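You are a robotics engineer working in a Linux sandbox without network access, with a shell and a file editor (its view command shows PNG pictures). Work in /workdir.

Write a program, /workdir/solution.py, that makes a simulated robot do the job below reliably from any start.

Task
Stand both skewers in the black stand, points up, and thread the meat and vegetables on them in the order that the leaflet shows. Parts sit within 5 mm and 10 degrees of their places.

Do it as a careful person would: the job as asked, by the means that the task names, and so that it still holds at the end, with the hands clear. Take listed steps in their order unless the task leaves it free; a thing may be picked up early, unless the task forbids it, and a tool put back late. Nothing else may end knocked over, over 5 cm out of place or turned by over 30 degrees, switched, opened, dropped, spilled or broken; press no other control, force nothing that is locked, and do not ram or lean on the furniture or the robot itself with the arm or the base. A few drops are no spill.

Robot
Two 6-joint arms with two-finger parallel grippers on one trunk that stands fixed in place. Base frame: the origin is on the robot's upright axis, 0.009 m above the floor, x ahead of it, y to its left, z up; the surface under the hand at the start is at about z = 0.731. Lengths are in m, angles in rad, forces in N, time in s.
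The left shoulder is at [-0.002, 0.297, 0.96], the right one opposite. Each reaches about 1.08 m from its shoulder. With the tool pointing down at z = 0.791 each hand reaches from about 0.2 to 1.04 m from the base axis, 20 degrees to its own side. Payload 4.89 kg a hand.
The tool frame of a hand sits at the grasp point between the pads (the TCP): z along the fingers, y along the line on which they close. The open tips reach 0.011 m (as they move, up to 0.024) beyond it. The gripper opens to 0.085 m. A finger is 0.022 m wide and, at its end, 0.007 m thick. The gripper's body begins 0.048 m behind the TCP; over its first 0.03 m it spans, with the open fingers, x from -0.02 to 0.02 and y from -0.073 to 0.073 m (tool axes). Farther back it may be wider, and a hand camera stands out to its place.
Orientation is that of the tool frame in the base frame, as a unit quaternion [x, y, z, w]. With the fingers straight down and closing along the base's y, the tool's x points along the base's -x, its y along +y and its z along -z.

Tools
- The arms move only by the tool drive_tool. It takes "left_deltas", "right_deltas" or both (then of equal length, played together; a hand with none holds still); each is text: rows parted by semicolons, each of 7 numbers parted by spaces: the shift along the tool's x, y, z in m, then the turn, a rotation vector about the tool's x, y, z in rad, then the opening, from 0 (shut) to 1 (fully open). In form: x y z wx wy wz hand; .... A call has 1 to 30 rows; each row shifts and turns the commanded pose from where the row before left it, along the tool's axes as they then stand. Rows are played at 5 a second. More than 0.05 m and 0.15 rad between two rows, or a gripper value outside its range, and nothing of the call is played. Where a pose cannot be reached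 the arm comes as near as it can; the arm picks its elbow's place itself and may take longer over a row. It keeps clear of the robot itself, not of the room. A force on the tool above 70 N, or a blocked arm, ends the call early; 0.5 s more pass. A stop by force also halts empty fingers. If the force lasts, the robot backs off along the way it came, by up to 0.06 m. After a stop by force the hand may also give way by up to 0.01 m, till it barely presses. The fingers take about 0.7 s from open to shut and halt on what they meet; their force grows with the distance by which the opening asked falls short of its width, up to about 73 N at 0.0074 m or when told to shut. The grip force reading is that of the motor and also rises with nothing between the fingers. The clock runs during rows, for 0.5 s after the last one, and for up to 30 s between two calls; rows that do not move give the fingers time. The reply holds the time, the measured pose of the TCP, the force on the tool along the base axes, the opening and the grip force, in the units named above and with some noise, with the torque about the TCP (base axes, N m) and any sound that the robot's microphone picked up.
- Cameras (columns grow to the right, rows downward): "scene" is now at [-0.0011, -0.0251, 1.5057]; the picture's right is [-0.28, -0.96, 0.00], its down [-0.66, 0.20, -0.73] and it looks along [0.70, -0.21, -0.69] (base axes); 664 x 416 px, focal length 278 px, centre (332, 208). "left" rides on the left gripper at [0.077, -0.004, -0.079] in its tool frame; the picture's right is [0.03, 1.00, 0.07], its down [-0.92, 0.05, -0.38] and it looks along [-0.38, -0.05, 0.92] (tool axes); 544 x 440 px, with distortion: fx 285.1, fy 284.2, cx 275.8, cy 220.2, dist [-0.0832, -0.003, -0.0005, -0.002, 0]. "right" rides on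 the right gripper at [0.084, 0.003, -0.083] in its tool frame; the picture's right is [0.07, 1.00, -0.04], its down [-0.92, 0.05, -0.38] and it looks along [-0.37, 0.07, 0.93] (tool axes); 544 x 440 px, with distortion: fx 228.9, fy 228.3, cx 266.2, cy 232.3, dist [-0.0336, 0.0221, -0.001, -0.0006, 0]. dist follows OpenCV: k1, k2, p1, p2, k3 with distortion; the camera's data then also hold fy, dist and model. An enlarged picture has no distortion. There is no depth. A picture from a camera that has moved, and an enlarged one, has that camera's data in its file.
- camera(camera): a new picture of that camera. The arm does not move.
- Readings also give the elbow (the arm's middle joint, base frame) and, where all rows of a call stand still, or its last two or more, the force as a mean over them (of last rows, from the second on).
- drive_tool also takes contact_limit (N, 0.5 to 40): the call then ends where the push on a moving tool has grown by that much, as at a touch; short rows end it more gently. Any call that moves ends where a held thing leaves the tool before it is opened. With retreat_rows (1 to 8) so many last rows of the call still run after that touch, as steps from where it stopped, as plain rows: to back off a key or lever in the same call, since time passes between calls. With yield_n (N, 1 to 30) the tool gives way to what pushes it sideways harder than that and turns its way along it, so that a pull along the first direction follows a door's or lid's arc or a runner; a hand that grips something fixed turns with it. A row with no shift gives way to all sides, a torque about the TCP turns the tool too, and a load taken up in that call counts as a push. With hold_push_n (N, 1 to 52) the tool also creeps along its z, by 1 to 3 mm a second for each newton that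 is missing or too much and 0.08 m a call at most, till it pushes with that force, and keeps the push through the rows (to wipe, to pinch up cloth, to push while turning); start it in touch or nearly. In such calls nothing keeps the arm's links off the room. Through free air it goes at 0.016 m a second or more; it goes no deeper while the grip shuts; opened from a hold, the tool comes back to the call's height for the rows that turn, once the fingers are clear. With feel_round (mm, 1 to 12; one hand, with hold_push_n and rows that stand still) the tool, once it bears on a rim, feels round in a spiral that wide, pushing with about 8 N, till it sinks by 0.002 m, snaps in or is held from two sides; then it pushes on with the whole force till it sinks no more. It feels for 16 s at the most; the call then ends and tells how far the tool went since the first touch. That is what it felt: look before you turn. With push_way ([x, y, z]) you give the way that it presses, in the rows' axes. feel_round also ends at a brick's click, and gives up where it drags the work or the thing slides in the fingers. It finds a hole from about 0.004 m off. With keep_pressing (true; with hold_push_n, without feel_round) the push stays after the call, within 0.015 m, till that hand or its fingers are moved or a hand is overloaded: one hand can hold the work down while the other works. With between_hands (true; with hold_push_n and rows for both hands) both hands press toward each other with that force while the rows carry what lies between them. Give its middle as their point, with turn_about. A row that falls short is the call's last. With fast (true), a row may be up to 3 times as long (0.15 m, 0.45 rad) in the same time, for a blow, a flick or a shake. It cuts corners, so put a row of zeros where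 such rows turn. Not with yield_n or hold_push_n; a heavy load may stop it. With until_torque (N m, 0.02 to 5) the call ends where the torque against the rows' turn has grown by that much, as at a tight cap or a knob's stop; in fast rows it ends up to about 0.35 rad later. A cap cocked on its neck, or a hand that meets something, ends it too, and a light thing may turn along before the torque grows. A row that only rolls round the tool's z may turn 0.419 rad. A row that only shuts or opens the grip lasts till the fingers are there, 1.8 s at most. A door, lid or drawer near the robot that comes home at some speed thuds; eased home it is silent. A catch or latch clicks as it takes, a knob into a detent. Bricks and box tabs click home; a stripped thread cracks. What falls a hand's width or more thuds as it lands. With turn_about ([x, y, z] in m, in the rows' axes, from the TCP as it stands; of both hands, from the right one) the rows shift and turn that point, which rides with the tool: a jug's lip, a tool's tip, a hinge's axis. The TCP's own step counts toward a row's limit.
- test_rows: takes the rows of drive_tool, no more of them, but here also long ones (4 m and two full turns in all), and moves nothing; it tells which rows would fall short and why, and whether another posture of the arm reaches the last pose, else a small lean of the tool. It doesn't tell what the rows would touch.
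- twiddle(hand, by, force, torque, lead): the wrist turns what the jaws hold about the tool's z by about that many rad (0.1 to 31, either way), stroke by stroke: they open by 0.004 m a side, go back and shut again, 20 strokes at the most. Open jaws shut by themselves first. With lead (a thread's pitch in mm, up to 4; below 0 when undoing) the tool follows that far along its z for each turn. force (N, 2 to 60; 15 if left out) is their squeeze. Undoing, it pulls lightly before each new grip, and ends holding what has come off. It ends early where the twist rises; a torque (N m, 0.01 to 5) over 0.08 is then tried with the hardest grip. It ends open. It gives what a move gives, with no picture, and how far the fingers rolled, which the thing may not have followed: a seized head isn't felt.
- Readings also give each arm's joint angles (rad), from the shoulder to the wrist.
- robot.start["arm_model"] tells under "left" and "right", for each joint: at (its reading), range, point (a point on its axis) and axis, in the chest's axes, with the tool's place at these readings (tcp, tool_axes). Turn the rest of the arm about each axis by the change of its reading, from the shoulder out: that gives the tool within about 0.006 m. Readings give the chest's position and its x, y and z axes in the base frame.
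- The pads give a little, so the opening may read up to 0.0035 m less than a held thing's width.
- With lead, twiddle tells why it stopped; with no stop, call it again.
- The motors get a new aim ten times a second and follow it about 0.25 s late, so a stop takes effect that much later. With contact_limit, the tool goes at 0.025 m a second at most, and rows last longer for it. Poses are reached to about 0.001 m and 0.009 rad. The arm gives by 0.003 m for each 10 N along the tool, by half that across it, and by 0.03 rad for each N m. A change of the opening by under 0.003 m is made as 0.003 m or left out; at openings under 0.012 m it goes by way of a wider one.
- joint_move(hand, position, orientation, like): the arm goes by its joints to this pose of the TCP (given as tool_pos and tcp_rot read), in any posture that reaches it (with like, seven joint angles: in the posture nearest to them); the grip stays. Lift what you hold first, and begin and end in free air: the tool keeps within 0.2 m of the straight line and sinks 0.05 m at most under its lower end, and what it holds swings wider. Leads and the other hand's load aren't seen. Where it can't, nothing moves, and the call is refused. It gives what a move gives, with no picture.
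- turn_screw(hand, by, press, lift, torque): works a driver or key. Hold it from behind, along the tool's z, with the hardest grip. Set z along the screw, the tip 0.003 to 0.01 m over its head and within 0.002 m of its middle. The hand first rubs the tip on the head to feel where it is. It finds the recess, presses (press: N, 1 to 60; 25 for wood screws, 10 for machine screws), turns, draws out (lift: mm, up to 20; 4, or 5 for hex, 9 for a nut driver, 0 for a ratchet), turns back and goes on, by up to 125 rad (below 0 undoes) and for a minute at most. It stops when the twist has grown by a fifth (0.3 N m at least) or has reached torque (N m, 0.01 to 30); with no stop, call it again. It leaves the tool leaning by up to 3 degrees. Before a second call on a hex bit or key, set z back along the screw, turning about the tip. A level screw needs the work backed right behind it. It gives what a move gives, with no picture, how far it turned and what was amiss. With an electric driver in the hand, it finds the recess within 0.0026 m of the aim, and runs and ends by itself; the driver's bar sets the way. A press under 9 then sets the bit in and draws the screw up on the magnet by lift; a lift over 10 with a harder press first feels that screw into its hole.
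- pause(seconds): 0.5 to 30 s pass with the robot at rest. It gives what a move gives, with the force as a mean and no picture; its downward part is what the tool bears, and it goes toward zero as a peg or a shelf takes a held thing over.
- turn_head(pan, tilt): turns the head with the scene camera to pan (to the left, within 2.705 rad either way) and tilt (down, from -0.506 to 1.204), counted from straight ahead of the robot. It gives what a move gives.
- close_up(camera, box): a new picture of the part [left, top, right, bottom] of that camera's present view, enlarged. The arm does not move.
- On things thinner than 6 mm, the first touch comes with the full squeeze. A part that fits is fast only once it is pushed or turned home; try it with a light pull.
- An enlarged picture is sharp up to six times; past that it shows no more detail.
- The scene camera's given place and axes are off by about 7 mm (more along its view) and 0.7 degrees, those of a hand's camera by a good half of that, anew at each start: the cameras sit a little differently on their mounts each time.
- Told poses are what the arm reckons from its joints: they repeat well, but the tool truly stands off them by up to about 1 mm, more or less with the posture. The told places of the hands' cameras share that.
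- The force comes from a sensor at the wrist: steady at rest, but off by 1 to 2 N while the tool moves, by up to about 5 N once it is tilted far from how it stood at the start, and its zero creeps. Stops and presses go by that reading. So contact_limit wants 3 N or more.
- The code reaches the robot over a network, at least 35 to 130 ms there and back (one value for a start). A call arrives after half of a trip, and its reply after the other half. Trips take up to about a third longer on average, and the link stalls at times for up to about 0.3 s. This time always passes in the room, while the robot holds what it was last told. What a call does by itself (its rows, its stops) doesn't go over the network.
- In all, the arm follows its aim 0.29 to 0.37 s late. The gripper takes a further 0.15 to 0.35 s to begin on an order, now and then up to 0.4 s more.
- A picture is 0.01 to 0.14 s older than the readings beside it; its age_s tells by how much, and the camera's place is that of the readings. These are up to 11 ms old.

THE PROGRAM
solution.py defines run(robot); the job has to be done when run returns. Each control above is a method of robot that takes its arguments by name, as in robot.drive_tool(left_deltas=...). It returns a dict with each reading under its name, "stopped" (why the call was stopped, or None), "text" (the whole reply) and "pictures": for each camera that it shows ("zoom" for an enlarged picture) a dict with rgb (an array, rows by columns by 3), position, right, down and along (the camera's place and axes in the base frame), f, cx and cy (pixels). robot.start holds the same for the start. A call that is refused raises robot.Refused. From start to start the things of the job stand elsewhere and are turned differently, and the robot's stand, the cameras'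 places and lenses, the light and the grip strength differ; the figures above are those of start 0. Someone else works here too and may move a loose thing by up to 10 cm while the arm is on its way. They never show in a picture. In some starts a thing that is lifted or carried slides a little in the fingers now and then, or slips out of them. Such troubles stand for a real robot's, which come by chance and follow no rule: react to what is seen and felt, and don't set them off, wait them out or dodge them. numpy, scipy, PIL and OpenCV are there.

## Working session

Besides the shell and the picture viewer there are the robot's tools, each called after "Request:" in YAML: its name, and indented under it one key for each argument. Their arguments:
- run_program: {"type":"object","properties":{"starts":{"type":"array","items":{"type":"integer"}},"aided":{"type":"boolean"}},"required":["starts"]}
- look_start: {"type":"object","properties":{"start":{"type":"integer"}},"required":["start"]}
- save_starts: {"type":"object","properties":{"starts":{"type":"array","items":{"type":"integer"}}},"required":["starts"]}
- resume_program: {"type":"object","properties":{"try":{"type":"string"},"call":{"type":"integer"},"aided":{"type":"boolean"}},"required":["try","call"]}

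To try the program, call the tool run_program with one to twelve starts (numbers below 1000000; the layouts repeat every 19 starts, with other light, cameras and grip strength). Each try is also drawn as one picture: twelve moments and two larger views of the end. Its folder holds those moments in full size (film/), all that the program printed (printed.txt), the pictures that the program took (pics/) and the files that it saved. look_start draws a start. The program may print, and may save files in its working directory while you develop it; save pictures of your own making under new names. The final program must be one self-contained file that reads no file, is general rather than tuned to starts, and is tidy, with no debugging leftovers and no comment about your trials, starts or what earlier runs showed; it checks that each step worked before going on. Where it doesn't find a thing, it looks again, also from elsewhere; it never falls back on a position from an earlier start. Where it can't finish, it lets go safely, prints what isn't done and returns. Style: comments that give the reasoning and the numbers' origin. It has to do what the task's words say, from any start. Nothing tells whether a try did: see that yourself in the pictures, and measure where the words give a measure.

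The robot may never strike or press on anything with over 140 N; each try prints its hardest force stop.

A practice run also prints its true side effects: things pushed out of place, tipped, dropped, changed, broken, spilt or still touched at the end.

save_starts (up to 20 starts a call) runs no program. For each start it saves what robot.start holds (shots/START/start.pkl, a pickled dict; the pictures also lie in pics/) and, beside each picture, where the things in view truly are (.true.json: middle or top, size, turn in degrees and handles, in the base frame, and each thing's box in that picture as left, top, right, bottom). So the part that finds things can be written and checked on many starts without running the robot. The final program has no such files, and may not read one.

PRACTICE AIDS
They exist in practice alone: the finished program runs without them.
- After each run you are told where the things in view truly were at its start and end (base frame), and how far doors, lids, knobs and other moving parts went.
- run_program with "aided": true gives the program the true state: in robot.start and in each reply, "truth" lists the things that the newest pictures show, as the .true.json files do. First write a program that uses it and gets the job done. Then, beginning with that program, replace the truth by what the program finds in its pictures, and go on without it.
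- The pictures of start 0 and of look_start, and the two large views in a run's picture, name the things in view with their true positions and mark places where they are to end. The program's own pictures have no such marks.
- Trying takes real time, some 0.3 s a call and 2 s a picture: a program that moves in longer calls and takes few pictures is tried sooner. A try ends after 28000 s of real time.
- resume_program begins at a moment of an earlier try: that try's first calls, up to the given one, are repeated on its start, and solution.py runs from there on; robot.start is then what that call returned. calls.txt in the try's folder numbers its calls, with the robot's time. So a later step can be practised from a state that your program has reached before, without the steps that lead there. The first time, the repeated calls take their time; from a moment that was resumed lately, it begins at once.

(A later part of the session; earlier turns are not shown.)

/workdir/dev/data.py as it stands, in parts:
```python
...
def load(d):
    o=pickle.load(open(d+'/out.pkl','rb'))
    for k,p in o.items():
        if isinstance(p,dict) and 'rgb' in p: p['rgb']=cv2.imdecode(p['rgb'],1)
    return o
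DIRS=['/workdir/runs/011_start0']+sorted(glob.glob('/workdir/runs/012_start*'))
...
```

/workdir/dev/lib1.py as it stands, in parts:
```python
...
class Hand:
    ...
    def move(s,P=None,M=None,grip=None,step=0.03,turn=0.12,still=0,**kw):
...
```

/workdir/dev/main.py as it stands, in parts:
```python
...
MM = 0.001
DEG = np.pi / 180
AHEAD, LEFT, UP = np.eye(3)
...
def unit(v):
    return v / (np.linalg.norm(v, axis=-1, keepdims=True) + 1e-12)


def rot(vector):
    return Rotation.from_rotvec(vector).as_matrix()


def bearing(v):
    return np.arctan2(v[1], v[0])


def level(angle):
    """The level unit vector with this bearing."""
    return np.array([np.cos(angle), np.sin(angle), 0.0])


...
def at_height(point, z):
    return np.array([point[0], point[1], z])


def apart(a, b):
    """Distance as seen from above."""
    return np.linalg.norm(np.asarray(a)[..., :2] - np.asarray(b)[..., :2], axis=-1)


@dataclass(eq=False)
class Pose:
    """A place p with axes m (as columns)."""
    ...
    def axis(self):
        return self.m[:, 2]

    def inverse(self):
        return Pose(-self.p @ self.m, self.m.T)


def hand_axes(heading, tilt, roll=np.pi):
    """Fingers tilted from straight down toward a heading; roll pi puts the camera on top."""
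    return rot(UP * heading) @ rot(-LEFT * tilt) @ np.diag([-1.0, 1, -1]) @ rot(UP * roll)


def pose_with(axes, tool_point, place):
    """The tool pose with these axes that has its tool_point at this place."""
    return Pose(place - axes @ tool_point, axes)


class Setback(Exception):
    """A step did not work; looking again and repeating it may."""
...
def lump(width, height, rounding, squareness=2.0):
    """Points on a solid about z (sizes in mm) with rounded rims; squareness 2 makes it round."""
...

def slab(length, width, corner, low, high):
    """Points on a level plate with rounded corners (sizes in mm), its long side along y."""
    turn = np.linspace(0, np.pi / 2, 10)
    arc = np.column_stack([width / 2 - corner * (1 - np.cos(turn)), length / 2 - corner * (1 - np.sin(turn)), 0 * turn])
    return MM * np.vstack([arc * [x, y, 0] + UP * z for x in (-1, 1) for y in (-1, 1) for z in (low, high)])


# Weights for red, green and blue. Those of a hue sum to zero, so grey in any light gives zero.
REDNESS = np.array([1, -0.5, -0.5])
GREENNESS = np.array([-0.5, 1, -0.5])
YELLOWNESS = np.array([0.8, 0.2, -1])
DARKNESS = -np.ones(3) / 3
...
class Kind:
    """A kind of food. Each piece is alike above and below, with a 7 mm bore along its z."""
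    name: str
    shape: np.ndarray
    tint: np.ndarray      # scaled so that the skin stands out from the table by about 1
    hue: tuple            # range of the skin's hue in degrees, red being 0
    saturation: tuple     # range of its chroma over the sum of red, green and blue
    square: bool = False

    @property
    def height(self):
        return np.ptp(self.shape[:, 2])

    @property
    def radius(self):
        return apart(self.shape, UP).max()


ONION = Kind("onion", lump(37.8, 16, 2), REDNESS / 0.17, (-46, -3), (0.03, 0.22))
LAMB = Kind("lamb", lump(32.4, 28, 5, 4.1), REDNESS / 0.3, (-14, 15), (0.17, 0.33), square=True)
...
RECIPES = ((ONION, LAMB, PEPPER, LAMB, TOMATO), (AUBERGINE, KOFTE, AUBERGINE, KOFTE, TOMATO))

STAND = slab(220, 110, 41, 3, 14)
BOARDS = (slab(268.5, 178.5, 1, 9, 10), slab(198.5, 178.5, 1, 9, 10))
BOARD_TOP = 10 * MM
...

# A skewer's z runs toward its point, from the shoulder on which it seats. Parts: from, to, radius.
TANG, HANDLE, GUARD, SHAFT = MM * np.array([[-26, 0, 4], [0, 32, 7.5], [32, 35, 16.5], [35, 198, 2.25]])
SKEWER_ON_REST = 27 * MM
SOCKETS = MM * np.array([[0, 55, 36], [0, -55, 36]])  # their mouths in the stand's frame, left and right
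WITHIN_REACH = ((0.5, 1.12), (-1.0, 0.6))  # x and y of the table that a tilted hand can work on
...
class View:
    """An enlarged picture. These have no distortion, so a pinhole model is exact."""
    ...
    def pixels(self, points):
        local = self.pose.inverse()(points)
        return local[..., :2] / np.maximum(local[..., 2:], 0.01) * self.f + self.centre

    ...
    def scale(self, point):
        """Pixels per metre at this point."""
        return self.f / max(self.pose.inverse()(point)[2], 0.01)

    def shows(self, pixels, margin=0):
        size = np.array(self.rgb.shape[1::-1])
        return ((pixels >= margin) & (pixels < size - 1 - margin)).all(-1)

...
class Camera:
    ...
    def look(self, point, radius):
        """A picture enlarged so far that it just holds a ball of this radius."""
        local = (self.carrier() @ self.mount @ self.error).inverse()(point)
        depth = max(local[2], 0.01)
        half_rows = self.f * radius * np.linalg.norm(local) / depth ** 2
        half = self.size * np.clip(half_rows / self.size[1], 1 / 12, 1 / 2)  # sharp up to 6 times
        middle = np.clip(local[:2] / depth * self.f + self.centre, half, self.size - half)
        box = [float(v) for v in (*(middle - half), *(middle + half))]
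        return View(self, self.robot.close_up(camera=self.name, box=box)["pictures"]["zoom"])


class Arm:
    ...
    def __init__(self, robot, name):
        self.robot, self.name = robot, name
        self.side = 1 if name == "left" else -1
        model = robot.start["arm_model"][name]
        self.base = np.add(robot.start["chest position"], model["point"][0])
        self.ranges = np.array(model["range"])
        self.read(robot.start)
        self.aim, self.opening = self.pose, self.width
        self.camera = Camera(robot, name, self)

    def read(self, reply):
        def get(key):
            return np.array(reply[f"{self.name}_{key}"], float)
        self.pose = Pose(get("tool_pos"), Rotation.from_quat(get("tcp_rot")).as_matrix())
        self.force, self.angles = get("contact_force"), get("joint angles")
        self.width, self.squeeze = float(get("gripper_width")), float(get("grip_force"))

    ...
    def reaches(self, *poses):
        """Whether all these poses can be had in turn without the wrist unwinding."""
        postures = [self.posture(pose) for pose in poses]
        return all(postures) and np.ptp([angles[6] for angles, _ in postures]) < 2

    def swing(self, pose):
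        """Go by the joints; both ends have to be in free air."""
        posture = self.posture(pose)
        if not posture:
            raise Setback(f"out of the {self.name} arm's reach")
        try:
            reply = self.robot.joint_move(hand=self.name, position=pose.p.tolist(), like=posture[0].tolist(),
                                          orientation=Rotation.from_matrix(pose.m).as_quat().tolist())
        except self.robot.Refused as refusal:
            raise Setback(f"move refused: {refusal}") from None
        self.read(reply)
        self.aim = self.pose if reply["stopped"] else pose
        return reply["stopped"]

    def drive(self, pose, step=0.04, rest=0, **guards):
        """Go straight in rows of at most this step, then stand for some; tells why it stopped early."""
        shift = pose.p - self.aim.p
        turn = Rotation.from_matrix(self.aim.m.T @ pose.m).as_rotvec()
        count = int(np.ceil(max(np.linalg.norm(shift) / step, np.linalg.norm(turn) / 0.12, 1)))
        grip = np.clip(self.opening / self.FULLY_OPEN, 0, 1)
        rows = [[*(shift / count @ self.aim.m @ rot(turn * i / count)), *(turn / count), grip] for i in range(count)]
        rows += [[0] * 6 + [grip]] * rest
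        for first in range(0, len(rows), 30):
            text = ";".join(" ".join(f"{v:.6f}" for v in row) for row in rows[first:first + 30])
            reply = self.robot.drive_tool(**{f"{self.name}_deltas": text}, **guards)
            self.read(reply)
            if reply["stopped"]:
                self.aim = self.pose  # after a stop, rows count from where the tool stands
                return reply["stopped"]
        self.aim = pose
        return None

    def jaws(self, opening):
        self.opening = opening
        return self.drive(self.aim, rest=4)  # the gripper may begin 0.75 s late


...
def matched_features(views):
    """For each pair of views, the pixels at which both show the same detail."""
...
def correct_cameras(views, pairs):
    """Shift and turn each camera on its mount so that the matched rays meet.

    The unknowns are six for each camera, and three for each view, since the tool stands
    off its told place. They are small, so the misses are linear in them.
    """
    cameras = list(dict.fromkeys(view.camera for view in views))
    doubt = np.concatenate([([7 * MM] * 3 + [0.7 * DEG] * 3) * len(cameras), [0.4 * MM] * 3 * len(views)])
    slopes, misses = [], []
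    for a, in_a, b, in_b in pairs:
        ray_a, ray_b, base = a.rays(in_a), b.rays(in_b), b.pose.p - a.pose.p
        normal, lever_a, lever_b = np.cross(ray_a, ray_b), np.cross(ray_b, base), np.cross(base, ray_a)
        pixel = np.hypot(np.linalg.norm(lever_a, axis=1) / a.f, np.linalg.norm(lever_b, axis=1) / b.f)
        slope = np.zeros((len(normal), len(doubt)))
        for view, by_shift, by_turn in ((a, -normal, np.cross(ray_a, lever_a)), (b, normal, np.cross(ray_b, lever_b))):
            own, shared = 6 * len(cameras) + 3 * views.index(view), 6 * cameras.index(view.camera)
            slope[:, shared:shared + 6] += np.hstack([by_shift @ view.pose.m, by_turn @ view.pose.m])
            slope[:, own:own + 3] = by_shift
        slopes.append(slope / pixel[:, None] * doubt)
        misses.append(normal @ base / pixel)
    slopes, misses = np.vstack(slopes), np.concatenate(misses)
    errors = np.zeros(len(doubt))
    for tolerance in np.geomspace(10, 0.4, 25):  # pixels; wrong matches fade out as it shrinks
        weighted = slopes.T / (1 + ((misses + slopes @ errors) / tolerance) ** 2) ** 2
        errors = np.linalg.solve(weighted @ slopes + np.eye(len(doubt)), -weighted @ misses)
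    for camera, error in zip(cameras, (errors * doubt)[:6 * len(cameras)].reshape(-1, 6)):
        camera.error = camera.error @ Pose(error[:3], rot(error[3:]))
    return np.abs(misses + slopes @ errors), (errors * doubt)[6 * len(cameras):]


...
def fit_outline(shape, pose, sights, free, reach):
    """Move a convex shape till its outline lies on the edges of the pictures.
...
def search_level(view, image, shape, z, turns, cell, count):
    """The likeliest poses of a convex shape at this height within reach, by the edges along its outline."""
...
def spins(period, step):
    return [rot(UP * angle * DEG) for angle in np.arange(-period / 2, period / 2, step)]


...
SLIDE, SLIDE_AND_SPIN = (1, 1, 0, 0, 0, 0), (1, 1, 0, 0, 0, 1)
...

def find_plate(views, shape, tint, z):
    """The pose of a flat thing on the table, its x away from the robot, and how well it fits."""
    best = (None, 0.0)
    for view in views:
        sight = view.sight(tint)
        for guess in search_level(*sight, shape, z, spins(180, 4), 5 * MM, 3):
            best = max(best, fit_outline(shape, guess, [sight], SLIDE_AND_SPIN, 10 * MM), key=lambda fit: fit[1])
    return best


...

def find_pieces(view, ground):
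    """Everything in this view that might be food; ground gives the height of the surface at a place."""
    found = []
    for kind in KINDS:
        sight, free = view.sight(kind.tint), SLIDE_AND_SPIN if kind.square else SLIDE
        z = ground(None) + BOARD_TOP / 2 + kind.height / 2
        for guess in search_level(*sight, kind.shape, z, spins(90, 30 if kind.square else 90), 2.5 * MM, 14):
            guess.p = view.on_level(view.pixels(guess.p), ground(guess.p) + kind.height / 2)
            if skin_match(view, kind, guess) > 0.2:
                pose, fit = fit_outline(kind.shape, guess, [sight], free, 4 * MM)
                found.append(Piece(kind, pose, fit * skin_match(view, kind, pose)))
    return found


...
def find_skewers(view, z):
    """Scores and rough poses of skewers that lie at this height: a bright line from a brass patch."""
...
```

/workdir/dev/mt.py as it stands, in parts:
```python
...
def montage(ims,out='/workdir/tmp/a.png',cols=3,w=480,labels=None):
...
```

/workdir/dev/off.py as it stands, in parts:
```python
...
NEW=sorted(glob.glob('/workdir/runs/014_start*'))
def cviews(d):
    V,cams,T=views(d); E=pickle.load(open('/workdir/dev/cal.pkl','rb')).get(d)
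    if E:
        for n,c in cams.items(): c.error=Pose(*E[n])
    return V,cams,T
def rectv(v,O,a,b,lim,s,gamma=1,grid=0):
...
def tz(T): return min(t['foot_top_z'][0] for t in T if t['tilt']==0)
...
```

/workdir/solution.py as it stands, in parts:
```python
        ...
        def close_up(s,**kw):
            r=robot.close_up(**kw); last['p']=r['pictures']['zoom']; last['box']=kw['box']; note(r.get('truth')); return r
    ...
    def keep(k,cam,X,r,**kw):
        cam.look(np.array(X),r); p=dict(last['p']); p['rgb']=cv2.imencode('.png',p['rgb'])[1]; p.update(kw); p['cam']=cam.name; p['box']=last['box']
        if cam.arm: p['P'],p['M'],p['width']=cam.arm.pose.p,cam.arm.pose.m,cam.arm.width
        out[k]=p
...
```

View /workdir/tmp/a.png

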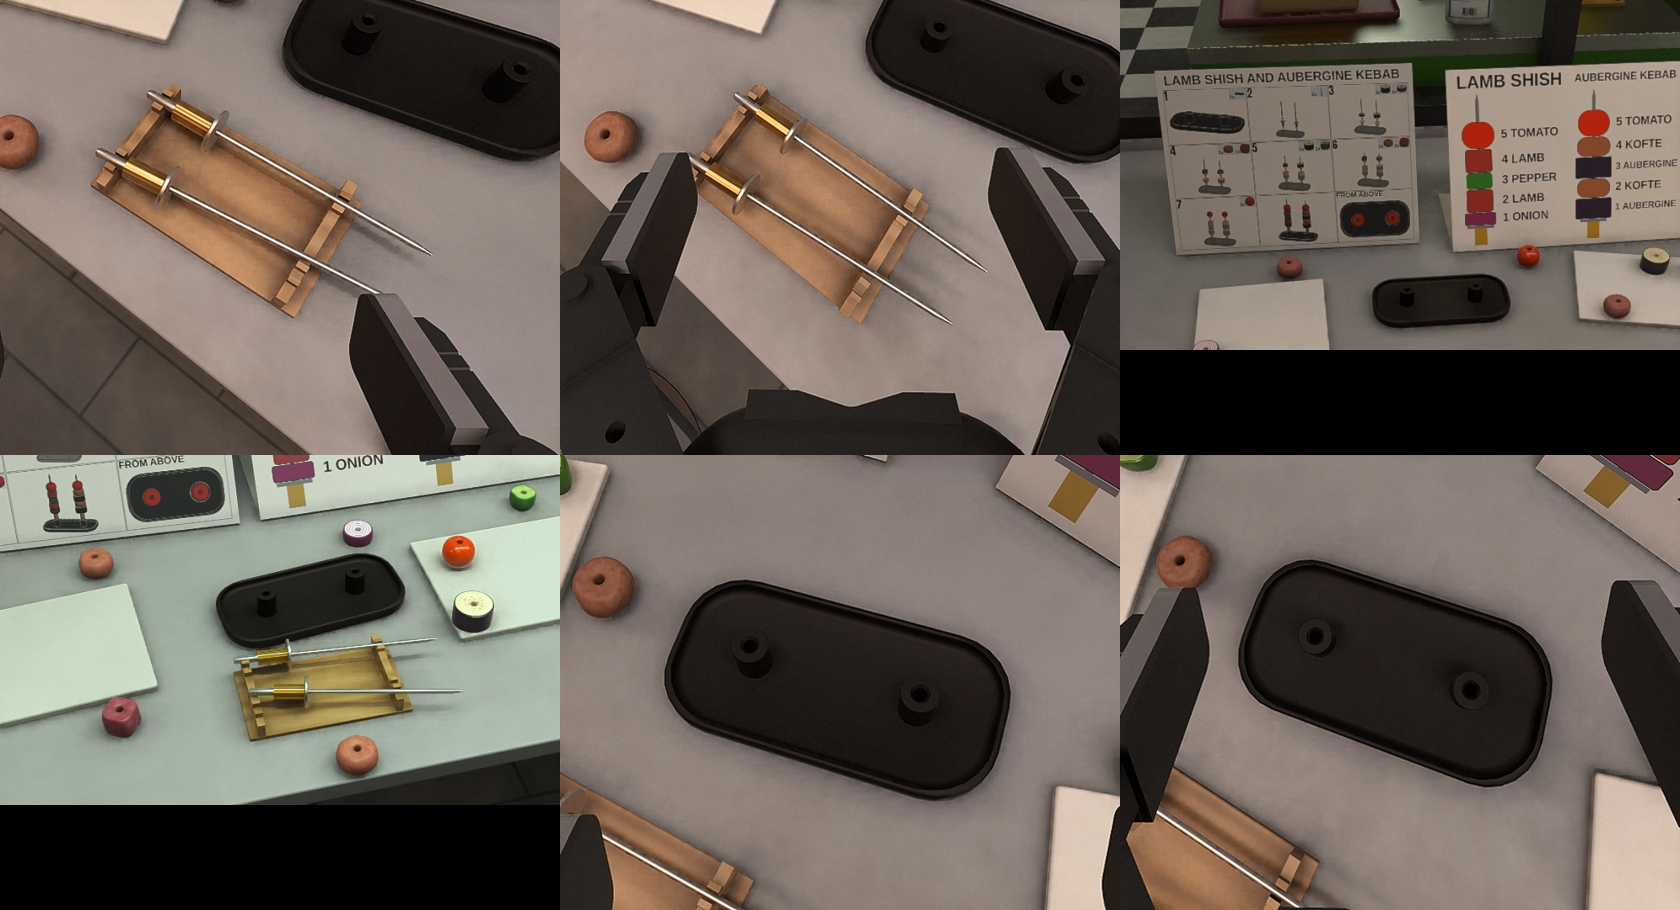

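```bash
cd /workdir/dev; cp -r parts parts_ctx3; python - <<'E'
import re
p='parts/15_things.py'; s=open(p).read()
a=s.index('def slab('); b=s.index('# Weights for red')
s=s[:a]+s[b:]
s=s.replace('''    shape: np.ndarray
    tint: np.ndarray      #''','''    shape: np.ndarray
    girth: float          # the opening at which the pads first feel it, across its flats
    tint: np.ndarray      #''')
a=s.index('ONION = Kind'); b=s.index('KINDS = ')
s=s[:a]+'''ONION = Kind("onion", lump(37.8, 16, 2), 38.3 * MM, REDNESS / 0.17, (-46, -3), (0.03, 0.22))
LAMB = Kind("lamb", lump(32.4, 28, 5, 4.1), 33 * MM, REDNESS / 0.3, (-14, 15), (0.17, 0.33), square=True)
PEPPER = Kind("pepper", lump(31.3, 20, 2.7, 2.6), 32 * MM, GREENNESS / 0.2, (68, 120), (0.1, 0.35), square=True)
TOMATO = Kind("tomato", lump(39.8, 32, 14.5), 35.7 * MM, REDNESS / 0.6, (-16, 24), (0.37, 1))
AUBERGINE = Kind("aubergine", lump(45.3, 26, 1.7), 45.5 * MM, DARKNESS / 0.7 + YELLOWNESS / 0.3, (-180, 180), (0, 0.13))
KOFTE = Kind("kofte", lump(41.5, 24, 9), 39.8 * MM, REDNESS / 0.3, (1, 26), (0.12, 0.27))
'''+s[b:]
a=s.index('STAND = slab'); b=s.index("# A skewer's z runs")
s=s[:a]+'''
class Plate:
    """A flat thing with rounded corners (sizes in mm), its long side along y, its origin on the table."""

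    def __init__(self, length, width, corner, low, high, tint):
        self.corner, self.top, self.tint = corner * MM, high * MM, tint
        self.core = MM * np.array([width / 2 - corner, length / 2 - corner])
        arc = np.array([self.corner * level(angle) + [*self.core, 0] for angle in np.linspace(0, np.pi / 2, 10)])
        self.shape = np.vstack([arc * [x, y, 0] + UP * z * MM for x in (-1, 1) for y in (-1, 1) for z in (low, high)])


STAND = Plate(220, 110, 41, 3, 14, DARKNESS / 0.6)
REST = Plate(175, 100, 1, 0, 6, YELLOWNESS / 0.4)
LARGE_BOARD = Plate(268.5, 178.5, 1, 9, 10, -DARKNESS / 0.4)
SMALL_BOARD = Plate(198.5, 178.5, 1, 9, 10, -DARKNESS / 0.4)

'''+s[b:]
open(p,'w').write(s)

p='parts/50_find.py'; s=open(p).read()
a=s.index('def find_plate'); b=s.index('@dataclass(eq=False)\nclass Piece')
s=s[:a]+'''def find_plate(view, plate, z):
    """Poses that a flat thing may have, with x away from the robot, and how well each fits; the best first."""
    sight = view.sight(plate.tint)
    fits = [fit_outline(plate.shape, guess, [sight], SLIDE_AND_SPIN, 10 * MM)
            for guess in search_level(*sight, plate.shape, z, spins(180, 4), 5 * MM, 8)]
    return sorted(fits, key=lambda fit: -fit[1])


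'''+s[b:]
s=s.replace('''def find_pieces(view, ground):
    """Everything in this view that might be food; ground gives the height of the surface at a place."""''','''def find_pieces(view, table):
    """Everything in this view that might be food."""''')
s=s.replace("z = ground(None) + BOARD_TOP / 2 + kind.height / 2","z = table.z + LARGE_BOARD.top / 2 + kind.height / 2").replace("ground(guess.p) + kind","table.ground(guess.p) + kind")
open(p,'w').write(s)

p='parts/30_calib.py'; s=open(p).read()
s=s.replace("    return np.abs(misses + slopes @ errors), (errors * doubt)[6 * len(cameras):]\n","")
open(p,'w').write(s)

p='parts/20_robot.py'; s=open(p).read()
s=s.replace('''        return View(self, self.robot.close_up(camera=self.name, box=box)["pictures"]["zoom"])
''','''        view = View(self, self.robot.close_up(camera=self.name, box=box)["pictures"]["zoom"])
        if not self.arm:
            self.mount = view.told  # the head may have turned
        return view
''')
s=s.replace('''        model = robot.start["arm_model"][name]
        self.base = np.add(robot.start["chest position"], model["point"][0])
        self.ranges = np.array(model["range"])
''','''        self.model = robot.start["arm_model"][name]
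        self.base = np.add(robot.start["chest position"], self.model["point"][0])
        self.ranges = np.array(self.model["range"])
''')
a=s.index('    def swing('); b=s.index('    def drive(')
s=s[:a]+'''    def swing(self, pose, splits=3):
        """Go by the joints; both ends have to be in free air."""
        posture = self.posture(pose)
        if not posture:
            raise Setback(f"a place is out of the {self.name} arm's reach")
        try:
            reply = self.robot.joint_move(hand=self.name, position=pose.p.tolist(), like=posture[0].tolist(),
                                          orientation=Rotation.from_matrix(pose.m).as_quat().tolist())
        except self.robot.Refused as refusal:
            log('refused', splits, refusal)  #dbg
            if not splits:
                raise Setback(f"a move was refused: {refusal}") from None
            # A wide turn of the wrist would let the tool sink too far, half of it does not.
            changes = (self.angles + posture[0]) / 2 - self.model["at"]
            turn = functools.reduce(np.matmul, rot(changes[:, None] * self.model["axis"]))
            self.swing(Pose((self.pose.p + pose.p) / 2, turn @ np.transpose(self.model["tool_axes"])), splits - 1)
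            self.swing(pose, splits - 1)
            return
        self.read(reply)
        self.aim = self.pose if reply["stopped"] else pose
        if reply["stopped"]:
            raise Setback(reply["stopped"])

'''+s[b:]
s=s.replace('''    def jaws(self''','''    def move(self, pose, **how):
        """Drive where nothing should be in the way."""
        stopped = self.drive(pose, **how)
        if stopped:
            raise Setback(stopped)

    def jaws(self''')
open(p,'w').write(s)
E
cat > build.py <<'E'
import glob,sys
src='\n\n'.join(open(f).read() for f in sorted(glob.glob('/workdir/dev/parts/*.py')))
open('/workdir/dev/main.py','w').write(src+'\n\ndef log(*a,**k): pass\ndef keep(*a,**k): pass\n')
if 'final' in sys.argv: open('/workdir/solution.py','w').write(''.join(l for l in src.splitlines(True) if '#dbg' not in l))
if 'dev' in sys.argv: open('/workdir/solution.py','w').write(src+'\n\n'+open('/workdir/dev/wrap.py').read())
E
cat > parts/60_table.py <<'E'
# ---------------------------------------------------------------- what is on the table

@dataclass(eq=False)
class Block:
    """An upright prism under this pose: a rectangle with the half sizes core, grown by a radius."""
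    pose: Pose
    radius: float
    core: tuple = (0, 0)

    def beside(self, points):
        beyond = np.abs(self.pose.inverse()(points)[..., :2]) - self.core
        return np.linalg.norm(np.maximum(beyond, 0), axis=-1) - self.radius


def hand_balls(opening):
    """Rows of x, y, z (tool axes) and radius of balls that cover the gripper and its camera."""
    half = opening / 2 / MM
    tip = 24 - 57 + np.sqrt(57 ** 2 - (half - 5) ** 2)  # the fingers swing on 57 mm links
    finger = [(x, half + 3.5, tip - back, 3.5) for x in (-9, 0, 9) for back in (2, 10, 19, 28, 37)]
    finger += [(0, half + 5, tip - 28, 11), (0, half + 10, tip - 48, 15), (0, 54, -60, 20), (0, 22, -62, 21)]
    body = [(0, 0, -z, 42) for z in (100, 135, 170, 205)] + [(80, 0, -98, 27), (-42, 0, -100, 24)]
    return MM * np.vstack([finger, np.multiply(finger, [1, -1, 1, 1]), body])


class Table:
    """Where the things were last seen, and how far the job has come."""
    LEAFLET_LEAN, LEAFLET_TOP = 30 * DEG, 0.27

    def __init__(self):
        self.z = 0.731  # as the task gives it, until it is measured
        self.plates = {}
        self.leaflet_feet = (WITHIN_REACH[1], [WITHIN_REACH[0][1]] * 2)  # x as a function of y
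        self.skewers = []  # those that still lie
        self.pieces = []   # every guess, so one place may be listed as several kinds
        self.stacks = {}   # for each socket that holds a skewer, the pieces on it

    def socket(self, side):
        return self.plates[STAND](SOCKETS[side])

    def seat(self, side):
        """Where the next piece comes to rest."""
        return self.socket(side) + UP * (GUARD[1] + sum(kind.height for kind in self.stacks[side]))

    def plate_blocks(self):
        return [Block(pose + UP * plate.top, plate.corner, plate.core) for plate, pose in self.plates.items()]

    def ground(self, place):
        return max([self.z] + [block.pose.p[2] for block in self.plate_blocks() if block.beside(place) < 0])

    def before_leaflets(self, points):
        x, y, z = np.moveaxis(points, -1, 0)
        return (np.interp(y, *self.leaflet_feet) - x) * np.cos(self.LEAFLET_LEAN) + (z - self.z) * np.sin(self.LEAFLET_LEAN)

    def trace_leaflets(self, pairs):
        """Find the leaflets' lower edge from the details of their print that two views share."""
        found = [points[gaps < 1.5 * MM] for points, gaps in itertools.starmap(crossing, pairs)]
        x, y, z = np.vstack(found).T
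        feet = x - (z - self.z) * np.tan(self.LEAFLET_LEAN)
        printed = (z > self.z + 0.05) & (z < self.z + self.LEAFLET_TOP) & (feet < WITHIN_REACH[0][1] + 0.1)
        stations = np.arange(*WITHIN_REACH[1], 0.01)
        line = []
        for station in stations:
            gaps = np.where(printed, np.abs(y - station), np.inf)
            nearest = np.argsort(gaps)[:40]
            line.append(np.median(feet[nearest]) if gaps[nearest[10]] < 0.1 else WITHIN_REACH[0][1] + 0.1)
        self.leaflet_feet = (stations, line)

    def in_sight(self, view, place):
        """Whether a place on the table is in this view, with no food on a skewer in front of it."""
        if not view.shows(view.pixels(place), 0.02 * view.scale(place)):
            return False
        for side in self.stacks:
            column = view.pixels(np.linspace(self.socket(side), self.seat(side), 20))
            if np.linalg.norm(column - view.pixels(place), axis=1).min() < 0.032 * view.scale(self.seat(side)):
                return False
        return True

    def note_plates(self, view, plates):
        """Take each plate's best fit that lies on the open table; the large board comes before the small."""
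        for plate in plates:
            self.plates.pop(plate, None)
        for plate in plates:
            for pose, fit in find_plate(view, plate, self.z):
                if fit > 0.3 and self.ground(pose.p) == self.z and self.before_leaflets(pose.p) > 0.03:
                    self.plates[plate] = pose
                    break

    def note_loose_things(self, views):
        """What these views cannot show is remembered."""
        self.skewers = []
        if len(self.stacks) < len(SOCKETS):
            found = [guess for view in views for guess in find_skewers(view, self.z + SKEWER_ON_REST)
                     if self.in_sight(view, guess[1].p)]
            for score, skewer in sorted(found, key=lambda guess: -guess[0]):
                if self.before_leaflets(at_height(skewer.p, self.z)) > 0 and all(apart(skewer.p, other.p) > 0.025 for other in self.skewers):
                    log('skewer seen', score, skewer.p, skewer.axis)  #dbg
                    self.skewers.append(skewer)
        self.pieces = [piece for piece in self.pieces if not any(self.in_sight(view, piece.pose.p) for view in views)]
        self.pieces += [piece for view in views for piece in find_pieces(view, self)
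                        if piece.score > 0.25 and self.in_sight(view, piece.pose.p) and self.before_leaflets(piece.pose.p) > 0.015]

    def blocks(self, but=None):
        """All that the hand has to keep off, but for the piece, skewer or socket that it works on."""
        blocks = self.plate_blocks() + [Block(Pose(self.z * UP), np.inf)]
        if REST in self.plates:  # its two bars
            blocks += [Block(self.plates[REST] @ Pose(MM * np.array([0, y, 31])), 6 * MM, (45 * MM, 0)) for y in (-73, 73)]
        for side in range(len(SOCKETS)):
            blocks.append(Block(Pose(self.socket(side)), 12 * MM))
            if side in self.stacks and side is not but:
                blocks += [Block(Pose(self.seat(side)), AUBERGINE.radius + 2 * MM),
                           Block(Pose(self.socket(side) + UP * SHAFT[1]), SHAFT[2] + 4 * MM)]
        for skewer in self.skewers:
            if not (isinstance(but, Pose) and apart(skewer.p, but.p) < 0.025):
                blocks += [Block(Pose(skewer(UP * (low + high) / 2) + UP * radius, rot(UP * bearing(skewer.axis))),
                                 MM, ((high - low) / 2, radius)) for low, high, radius in (TANG, HANDLE, GUARD, SHAFT)]
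        for piece in self.pieces:
            if piece.score > 0.42 and not (isinstance(but, Piece) and apart(piece.pose.p, but.pose.p) < 0.022):
                blocks.append(Block(Pose(piece.pose.p + UP * (piece.kind.height / 2 + 2 * MM)), piece.kind.radius + MM))
        return blocks

    def room(self, arm, pose, opening, blocks):
        """The least gap around the hand and the wrist. Heights are known better, so gaps above count fourfold."""
        balls = hand_balls(opening)
        points = np.vstack([pose(balls[:, :3]), arm.posture(pose)[1]])
        radii = np.append(balls[:, 3], [0.062] * 4)
        gaps = [np.maximum(self.before_leaflets(points), points[:, 2] - self.z - self.LEAFLET_TOP) - radii]
        for block in blocks:
            above = points[:, 2] - block.pose.p[2]
            direct = np.hypot(np.maximum(block.beside(points), 0), np.maximum(above, 0))
            gaps.append(np.maximum(direct - radii, 4 * (above - radii)))
        return np.min(gaps)
E
cat > parts/70_plan.py <<'E'
# ---------------------------------------------------------------- choosing how to hold things

# At this tilt a skewer passes in front of the hand's camera, and the wrist stays 40 mm over the table.
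FOOD_TILT = 49 * DEG
PAD_CORNER = MM * np.array([-9, 0, 21])  # 2.5 mm inside the pads' lowest corner at that tilt
PAD_MIDDLE = MM * np.array([-3, 0, 15])  # a shaft through here runs across the whole pad
SHAFT_GRIP = GUARD[1] + 24 * MM          # the pads just clear the guard
TRAVEL = 0.34                            # over the table: the skewers' points, a held piece, and 0.05 of sinking
ROOMY = 8 * MM


@dataclass(eq=False)
class Visit:
    """A pose of the hand among the things, reached straight down from a gate above them."""
    arm: Arm
    pose: Pose
    gate: Pose
    opening: float
    cost: float


def cheapest(visits):
    return min(filter(None, visits), key=lambda visit: visit.cost, default=None)


def visit(table, arm, pose, opening, blocks, cost=0.0, height=TRAVEL):
    """The visit to this pose, dearer where it is tight or far; None if it cannot be made."""
    if not arm.posture(pose):
        return None
    room = table.room(arm, pose, opening, blocks)
    if room < 1.5 * MM:
        return None
    inward = unit(at_height(arm.base - pose.p, 0))
    for drawn_in in (0, 0.04):
        gate = Pose(at_height(pose.p, table.z + height) + drawn_in * inward, pose.m)
        # The pose has to stay in reach when a last look shifts it a little.
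        spare = [Pose(pose.p - 5 * MM * inward, rot(UP * turn * DEG) @ pose.m) for turn in (-2, 2)]
        if arm.reaches(gate, pose, *spare):
            slant = [Pose(p, pose.m) for p in np.linspace(pose.p, gate.p, 5)] if drawn_in else []
            if all(arm.posture(step) and table.room(arm, step, opening, blocks) > 1.5 * MM for step in slant):
                stretch = max(0.9 - arm.posture(gate)[0][3], 0)
                return Visit(arm, pose, gate, opening, cost + max(ROOMY - room, 0) / MM + 5 * stretch + 50 * drawn_in)
    return None


def width_between_pads(piece, axes):
    shape = piece.kind.shape
    return piece.kind.girth + np.ptp(piece.pose(shape) @ axes[:, 1]) - np.ptp(shape[:, 0])


def holds_on_piece(table, arm, piece, tilts=(FOOD_TILT,)):
    """Visits that put the pads on a piece's sides, the hand at these tilts against its bore."""
    kind, blocks = piece.kind, table.blocks(but=piece)
    for flip, tilt, degrees in itertools.product((0, np.pi), tilts, range(0, 360, 10)):
        frame = piece.pose @ Pose(np.zeros(3), rot(AHEAD * flip))
        axes = frame.m @ hand_axes(degrees * DEG, tilt)
        if axes[2, 2] > -0.6 or abs(axes[2, 1]) > 0.45:
            continue
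        # A square piece taken across its corners may turn and come loose.
        askew = abs((degrees + 45) % 90 - 45) / 4 * kind.square + 12 * abs(axes[2, 1])
        sideways = 1.5 * (1 - unit(piece.pose.p - arm.base) @ axes[:, 2])
        for higher, play in itertools.product((0, 4 * MM, 9 * MM), (14 * MM, 8 * MM)):
            pose = pose_with(axes, PAD_CORNER, frame(UP * (5 * MM + higher - kind.height / 2)))
            cost = askew + sideways + 20 * higher / kind.height + (14 * MM - play) / (4 * MM)
            found = visit(table, arm, pose, width_between_pads(piece, axes) + play, blocks, cost)
            yield found
            if not arm.posture(pose) or found and found.cost < cost + 1.5:
                break


def way_onto_skewer(table, arm, side, kind, grip):
    """The visit that sets a held piece on its seat; grip is the piece's pose in the tool's frame."""
    blocks, normal = table.blocks(but=side), bearing(table.plates[STAND].m[:, 0])
    tilted = rot(-UP * bearing(grip.m[2])) @ grip.m.T
    return cheapest(visit(table, arm, pose_with(rot(UP * (normal + degrees * DEG)) @ tilted, grip.p,
                                                table.seat(side) + UP * kind.height / 2),
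                          kind.girth + 14 * MM, blocks, abs(degrees) / 15) for degrees in range(-80, 81, 5))


def hold_on_skewer(table, arm, skewer):
    """The visit that takes a lying skewer by its shaft, the fingers slanting toward the handle.

    At 45 degrees to the shaft, the hand is as steep when the skewer stands as when it lies.
    """
    axes = hand_axes(bearing(-skewer.axis), 45 * DEG - np.arcsin(skewer.axis[2]) / 2)
    return visit(table, arm, pose_with(axes, PAD_MIDDLE, skewer(UP * SHAFT_GRIP)), 24 * MM, table.blocks(but=skewer))


def way_into_socket(table, arm, side, grip):
    """The visit that seats a held skewer. The hand comes from the side, so the head sees the other way across."""
    blocks = table.blocks(but=side)
    tilted = rot(-UP * bearing(grip.m[2])) @ grip.m.T
    return cheapest(visit(table, arm, pose_with(rot(UP * (bearing(table.socket(side)) - arm.side * degrees * DEG)) @ tilted,
                                                grip.p, table.socket(side)),
                          34 * MM, blocks, abs(degrees - 80) / 10, TRAVEL + 0.06) for degrees in range(35, 100, 5))
E
python build.py; cat > pl1.py <<'E'
from off import *
from data import DIRS
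class Rb: start=pickle.load(open('/workdir/shots/0/start.pkl','rb'))
arms=[Arm(Rb,'left'),Arm(Rb,'right')]
def world(d,trace=True):
    V,cams,T=cviews(d); t=Table(); t.z=tz(T)
    if d in NEW and trace: t.trace_leaflets(matched_features([v for k,v in V.items() if '_cal' in k or k in('cards','tile1')]))
    for n,P in (('stand',STAND),('rest',REST),('vegetable',LARGE_BOARD),('meat',SMALL_BOARD)):
        for x in T:
            if n in x['name']: t.plates[P]=Pose(at_height(x['centre'],t.z),rot(UP*((x['yaw'])%180-90)*DEG))
    t.note_loose_things([V['tile%d'%i] for i in range(3)])
    return V,T,t
if __name__=='__main__':
  for d in DIRS+NEW:
    V,T,t=world(d); t0=time.time(); s=d[-7:]+' sk%d'%len(t.skewers)
    for side in (0,1):
        best=[]
        for sk in t.skewers:
          for a in arms:
            h=hold_on_skewer(t,a,sk); w=h and way_into_socket(t,a,side,h.pose.inverse()@sk)
            if w: best.append((h.cost+w.cost,a.name[0],h.cost,bearing(w.pose.axis)/DEG,sk))
        if not best: s+=' NOSK'; t.stacks[side]=[]; continue
        b=min(best,key=lambda b:b[0]); s+=' %.0f%s(%.0f,%d)'%b[:4]; t.skewers.remove(b[4]); t.stacks[side]=[]
    t.skewers=[]
    for layer in range(5):
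        for side in (0,1):
            K=RECIPES[side][layer]; c=[p for p in t.pieces if p.kind is K]; p=max(c,key=lambda p:p.score); best=[]
            for a in arms:
                h=cheapest(holds_on_piece(t,a,p)); w=h and way_onto_skewer(t,a,side,K,h.pose.inverse()@p.pose)
                if w: best.append((h.cost+w.cost,K.name[:3],a.name[0],h.cost,w.cost))
            s+=' %s:%s%.0f+%.0f'%min(best)[1:] if best else ' %s:NONE%s'%(K.name,p.pose.p[:2])
            t.pieces=[q for q in t.pieces if apart(q.pose.p,p.pose.p)>0.025]; t.stacks[side].append(K)
    print(s,'%.1fs'%(time.time()-t0),flush=True)
E
python pl1.py
```

```text
Traceback (most recent call last):
  File "/workdir/dev/pl1.py", line 27, in <module>
    K=RECIPES[side][layer]; c=[p for p in t.pieces if p.kind is K]; p=max(c,key=lambda p:p.score); best=[]
                                                                      ~~~^^^^^^^^^^^^^^^^^^^^^^^^
ValueError: max() iterable argument is empty
```

```bash
cd /workdir/dev; python - <<'E'
from pl1 import *
V,T,t=world(DIRS[0]); print([(p.kind.name,round(p.score,2),p.pose.p) for p in t.pieces]); print(t.plates[STAND].p, t.before_leaflets(np.array([.8,0,.74])), t.ground(np.array([.6,0.3,.74])))
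print([ (k,v.rgb.shape) for k,v in V.items() if 'tile' in k])
E
```

```text
[('lamb', 0.83, array([0.76, 0.14, 0.74])), ('lamb', 0.26, array([ 0.91, -0.02,  0.74])), ('lamb', 0.4, array([0.81, 0.  , 0.74])), ('lamb', 0.83, array([ 0.66, -0.01,  0.74])), ('lamb', 0.3, array([0.74, 0.13, 0.74])), ('aubergine', 0.42, array([ 0.81, -0.  ,  0.74])), ('aubergine', 0.33, array([ 0.91, -0.03,  0.74])), ('aubergine', 0.28, array([0.76, 0.14, 0.74])), ('aubergine', 0.26, array([0.98, 0.09, 0.75])), ('aubergine', 0.28, array([1.04, 0.1 , 0.74])), ('aubergine', 0.26, array([1.05, 0.24, 0.74])), ('aubergine', 0.26, array([0.98, 0.11, 0.75])), ('kofte', 0.61, array([ 0.91, -0.02,  0.74])), ('kofte', 0.85, array([0.81, 0.  , 0.74])), ('kofte', 0.46, array([0.76, 0.14, 0.74])), ('kofte', 0.49, array([ 0.66, -0.01,  0.74])), ('kofte', 0.25, array([1.05, 0.1 , 0.74])), ('onion', 0.92, array([ 0.89, -0.48,  0.74])), ('lamb', 0.39, array([0.81, 0.  , 0.74])), ('lamb', 0.82, array([ 0.66, -0.01,  0.74])), ('lamb', 0.26, array([ 0.91, -0.02,  0.74])), ('aubergine', 0.87, array([ 0.73, -0.34,  0.75])), ('aubergine', 0.32, array([ 1.03, -0.07,  0.74])), ('aubergine', 0.26, array([ 0.66, -0.  ,  0.74])), ('aubergine', 0.29, array([1.06, 0.01, 0.74])), ('aubergine', 0.28, array([ 1.06, -0.07,  0.74])), ('aubergine', 0.32, array([1.04, 0.01, 0.74])), ('aubergine', 0.28, array([ 0.69, -0.24,  0.75])), ('kofte', 0.79, array([0.81, 0.  , 0.74])), ('kofte', 0.62, array([ 0.91, -0.02,  0.74])), ('kofte', 0.5, array([ 0.66, -0.01,  0.74])), ('onion', 0.92, array([ 0.89, -0.48,  0.74])), ('lamb', 0.4, array([ 0.9 , -0.63,  0.74])), ('lamb', 0.27, array([ 0.89, -0.57,  0.74])), ('pepper', 0.58, array([ 0.7 , -0.55,  0.75])), ('tomato', 0.69, array([ 0.89, -0.56,  0.75])), ('aubergine', 0.86, array([ 0.73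, -0.34,  0.75])), ('aubergine', 0.77, array([ 0.67, -0.5 ,  0.75])), ('aubergine', 0.31, array([ 0.67, -0.49,  0.74]))]
[ 0.87 -0.19  0.73] 0.28162812921102043 0.731
[('tile0', (416, 664, 3)), ('tile1', (416, 664, 3)), ('tile2', (416, 664, 3))]
```

```bash
cd /workdir/dev; python - <<'E'
s=open('pl1.py').read()
s=s.replace("    t.note_loose_things","    P=find_plate(V['tile1'],STAND,t.z)[0][0]; cams['scene'].error.p-=(P.p-t.plates[STAND].p)@V['tile1'].told.m\n    t.note_loose_things")
s=s.replace("p=max(c,key=lambda p:p.score); best=[]","p=max(c,key=lambda p:p.score,default=None); best=[]\n            if not p or p.score<0.45: s+=' MISS'+K.name; t.stacks[side].append(K); continue")
open('pl1.py','w').write(s)
E
python pl1.py
```

```text
_start0 sk3 0r(0,71) 3r(3,64) oni:r0+0 aub:r0+0 lam:r0+0 kof:r0+0 pep:r9+0 aub:r0+0 lam:r1+0 kof:r8+0 tom:r0+0 tom:r0+0 2.3s
_start1 sk2 1r(0,80) 2r(0,69) oni:r0+0 aub:r0+0 lam:r0+0 kof:r0+0 pep:r0+0 aub:r0+0 lam:r3+0 kof:r0+0 tom:r0+0 tom:r0+0 2.5s
start11 sk2 2r(0,78) 1r(0,76) oni:l0+0 aub:r0+1 lam:l0+0 kof:l0+1 pep:r10+0 aub:r0+1 lam:l3+0 kof:l3+1 tom:l0+0 tom:r0+1 2.6s
start16 sk4 2r(0,73) 3r(1,67) oni:r0+1 aub:r0+0 lam:r0+1 kof:r0+0 pep:l0+1 aub:r0+0 lam:l0+1 kof:r0+0 tom:r0+1 tom:r0+0 2.6s
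start18 sk2 0r(0,66) 0r(0,60) oni:r0+1 aub:r0+0 lam:r1+1 kof:r0+0 pep:r5+1 aub:r0+0 lam:r0+1 kof:r0+0 tom:r0+1 tom:r0+0 1.9s
_start3 sk3 0r(0,68) 2r(2,61) oni:r0+0 aub:r0+1 lam:l1+2 kof:l0+8 pep:r0+0 aub:r0+1 lam:r0+0 kof:r0+1 tom:r0+0 tom:r0+1 2.0s
_start4 sk2 0r(0,64) 0r(0,57) oni:r0+0 aub:r0+0 lam:r0+0 kof:r2+0 pep:r0+0 aub:r0+0 lam:r7+0 kof:r0+0 tom:r0+0 tom:r0+0 2.0s
_start5 sk3 2r(0,73) 1r(0,71) oni:r0+0 aub:r0+0 lam:l1+0 kof:r0+0 pep:r0+0 aub:r0+0 lam:l1+0 kof:r3+0 tom:r0+0 tom:r0+0 2.3s
_start8 sk2 0r(0,78) 0r(0,71) oni:r0+0 aub:r0+0 lam:l0+0 kof:l0+1 pep:r2+0 aub:r0+0 lam:l0+0 kof:l0+1 tom:r0+0 tom:r0+0 1.8s
start10 sk2 0r(0,72) 0r(0,65) oni:r0+0 aub:r0+0 lam:r0+0 kof:r0+0 pep:r2+0 aub:r0+0 lam:r0+0 kof:r2+0 tom:r0+0 tom:r0+0 2.2s
start12 sk2 2r(0,72) 0r(0,70) oni:r0+0 aub:r0+0 lam:r0+0 kof:r1+0 pep:r1+0 aub:r0+0 lam:l0+0 kof:l0+1 tom:r0+0 tom:r0+0 2.1s
start13 sk2 1r(0,72) 0r(0,70) oni:r0+0 aub:r0+0 lam:l0+0 kof:l0+1 pep:r1+0 aub:r0+0 lam:r0+0 kof:r0+0 tom:r0+0 tom:r0+0 2.1s
start14 sk2 2r(0,72) 1r(0,70) oni:r0+0 aub:r0+1 lam:r1+0 kof:r0+1 pep:r1+0 aub:r0+1 lam:r1+0 kof:r0+1 tom:r0+0 tom:l0+4 2.4s
start15 sk2 0r(0,70) 0r(0,64) oni:r0+0 aub:r0+0 lam:l1+2 kof:r0+0 pep:r1+0 aub:r0+0 lam:r0+0 kof:l1+5 tom:r0+0 tom:r0+0 2.5s
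start17 sk2 0r(0,70) 0r(0,64) oni:r0+1 aub:r0+1 lam:r2+1 kof:r5+1 pep:r1+1 aub:r0+1 lam:r0+1 kof:r0+1 tom:r0+1 tom:r1+1 2.3s
start28 sk2 0r(0,66) 0r(0,59) oni:r2+1 aub:r0+0 lam:r0+1 kof:r0+0 pep:r0+1 aub:r2+0 lam:l3+2 kof:r3+0 tom:r0+1 tom:r0+0 1.9s
_start6 sk3 1r(0,75) 1r(1,68) oni:r0+0 aub:r0+0 lam:l3+1 kof:r0+0 pep:r0+0 aub:r0+0 lam:l0+1 kof:r0+0 tom:r0+0 tom:r0+0 2.4s
_start7 sk2 3r(0,65) 1r(0,68) oni:r0+0 aub:r0+0 lam:r3+0 kof:r0+0 pep:r0+0 aub:r0+0 lam:l0+2 kof:r0+0 tom:r0+0 tom:r0+0 2.2s
```

```bash
cd /workdir/dev; python - <<'E'
from pl1 import *
import main
ims=[]
for d in [DIRS[0],DIRS[3],DIRS[5],DIRS[7]]+NEW:
    L=[]; main.log=lambda *a:L.append(a[1:])
    V,T,t=world(d)
    if len(L)!=2: print(d[-7:],[(round(a,2),b,c) for a,b,c in L])
    if d in NEW:
        O=np.array([0.9,-0.2,t.z]); im=np.max([rectv(V[k],O,-LEFT,AHEAD,(-700,700,-100,350),0.45) for k in ('tile0','tile2','cards')],0).copy()
        f=lambda x,y:(int((700-(y+0.2)*1000)*.45),int((350-(x-0.9)*1000)*.45))
        for y,x in zip(*t.leaflet_feet): cv2.circle(im,f(x,y),1,(0,0,255),-1)
        for p in t.pieces:
            if p.score>0.42: cv2.circle(im,f(*p.pose.p[:2]),3,(255,255,0),-1)
        ims.append(im)
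montage(ims,cols=3,w=630)
E
```

```text
_start0 [(0.9, array([ 0.75, -0.09,  0.76]), array([-0.02, -1.  ,  0.  ])), (0.72, array([ 0.71, -0.09,  0.76]), array([-0.22, -0.97,  0.  ])), (0.3, array([ 0.67, -0.23,  0.76]), array([0.31, 0.95, 0.  ]))]
start16 [(0.81, array([ 0.64, -0.02,  0.77]), array([ 0.56, -0.83,  0.  ])), (0.73, array([ 0.73, -0.02,  0.77]), array([ 0.47, -0.88,  0.  ])), (0.57, array([ 0.66, -0.06,  0.77]), array([ 0.56, -0.83,  0.  ])), (0.26, array([ 0.67, -0.01,  0.77]), array([-0.17, -0.98,  0.  ]))]
_start3 [(0.9, array([ 0.68, -0.13,  0.76]), array([ 0.05, -1.  ,  0.  ])), (0.49, array([ 0.63, -0.14,  0.76]), array([-0.19, -0.98,  0.  ])), (0.38, array([ 0.6 , -0.28,  0.76]), array([0.28, 0.96, 0.  ]))]
_start5 [(0.84, array([ 0.67, -0.02,  0.76]), array([-0.19, -0.98,  0.  ])), (0.74, array([ 0.73, -0.03,  0.76]), array([-0.19, -0.98,  0.  ])), (0.21, array([ 0.64, -0.17,  0.76]), array([0.24, 0.97, 0.  ]))]
_start6 [(0.86, array([ 0.67, -0.08,  0.76]), array([-0.22, -0.97,  0.  ])), (0.84, array([ 0.74, -0.1 ,  0.76]), array([-0.24, -0.97,  0.  ])), (0.24, array([ 0.64, -0.22,  0.76]), array([0.24, 0.97, 0.  ]))]
```

View /workdir/tmp/a.png

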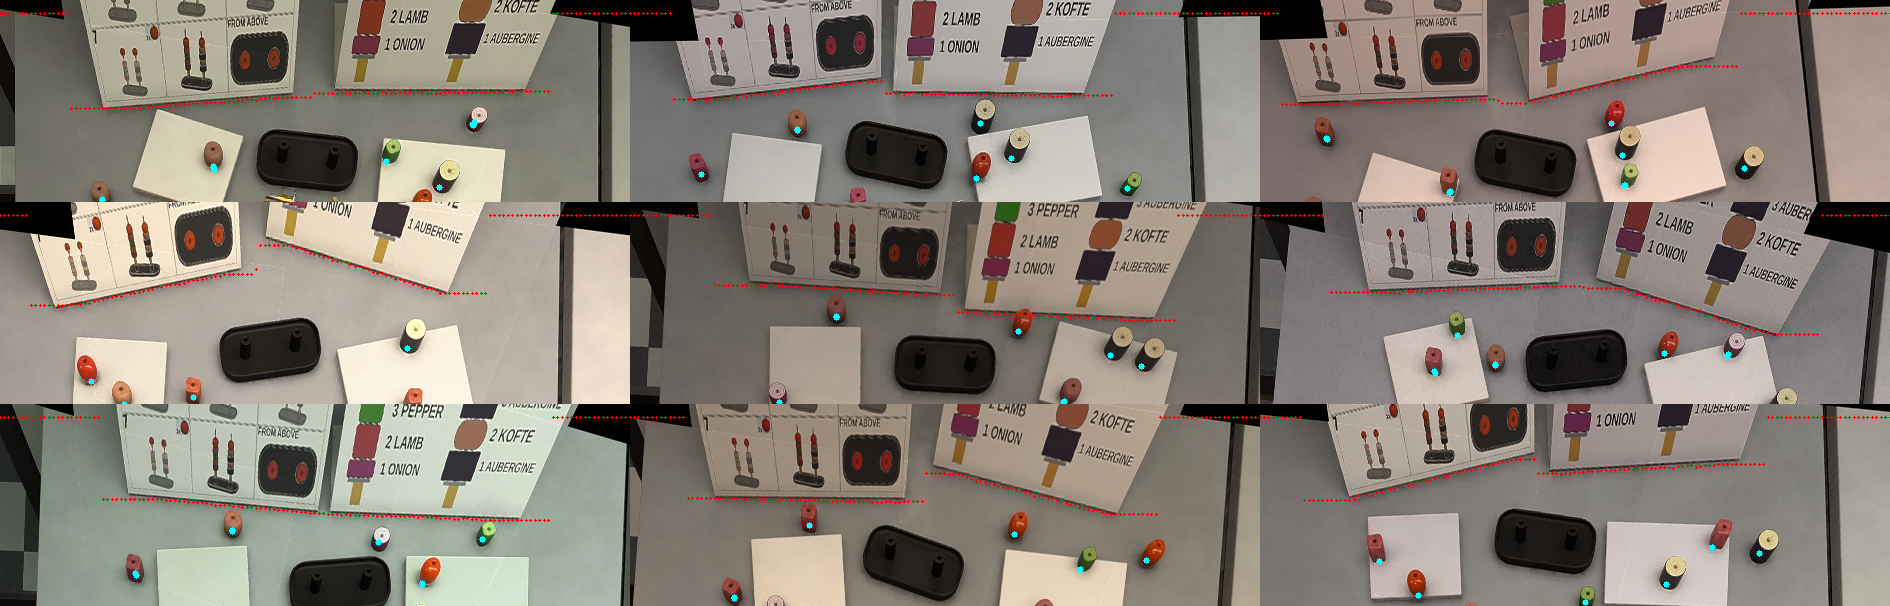

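```bash
cd /workdir/dev; cat > sk2.py <<'E'
from pl1 import *
ims=[];lab=[]
for d in DIRS+NEW:
    V,T,t=world(d,False); v=V['tile1']
    for x in [x for x in T if 'steel' in x['name']]:
        sk=min(t.skewers,key=lambda s:apart(s(UP*.086),x['centre'])); a=unit(np.cross(sk.axis,v.pose.p-sk.p))
        ims.append(rectv(v,sk.p,sk.axis,-a,(-80,230,-22,22),2)); lab.append('%s %.1f'%(d[-2:],apart(sk(UP*.086),x['centre'])*1000))
montage(ims,cols=3,w=620,labels=lab)
E
python sk2.py
```

```text
(no output)
```

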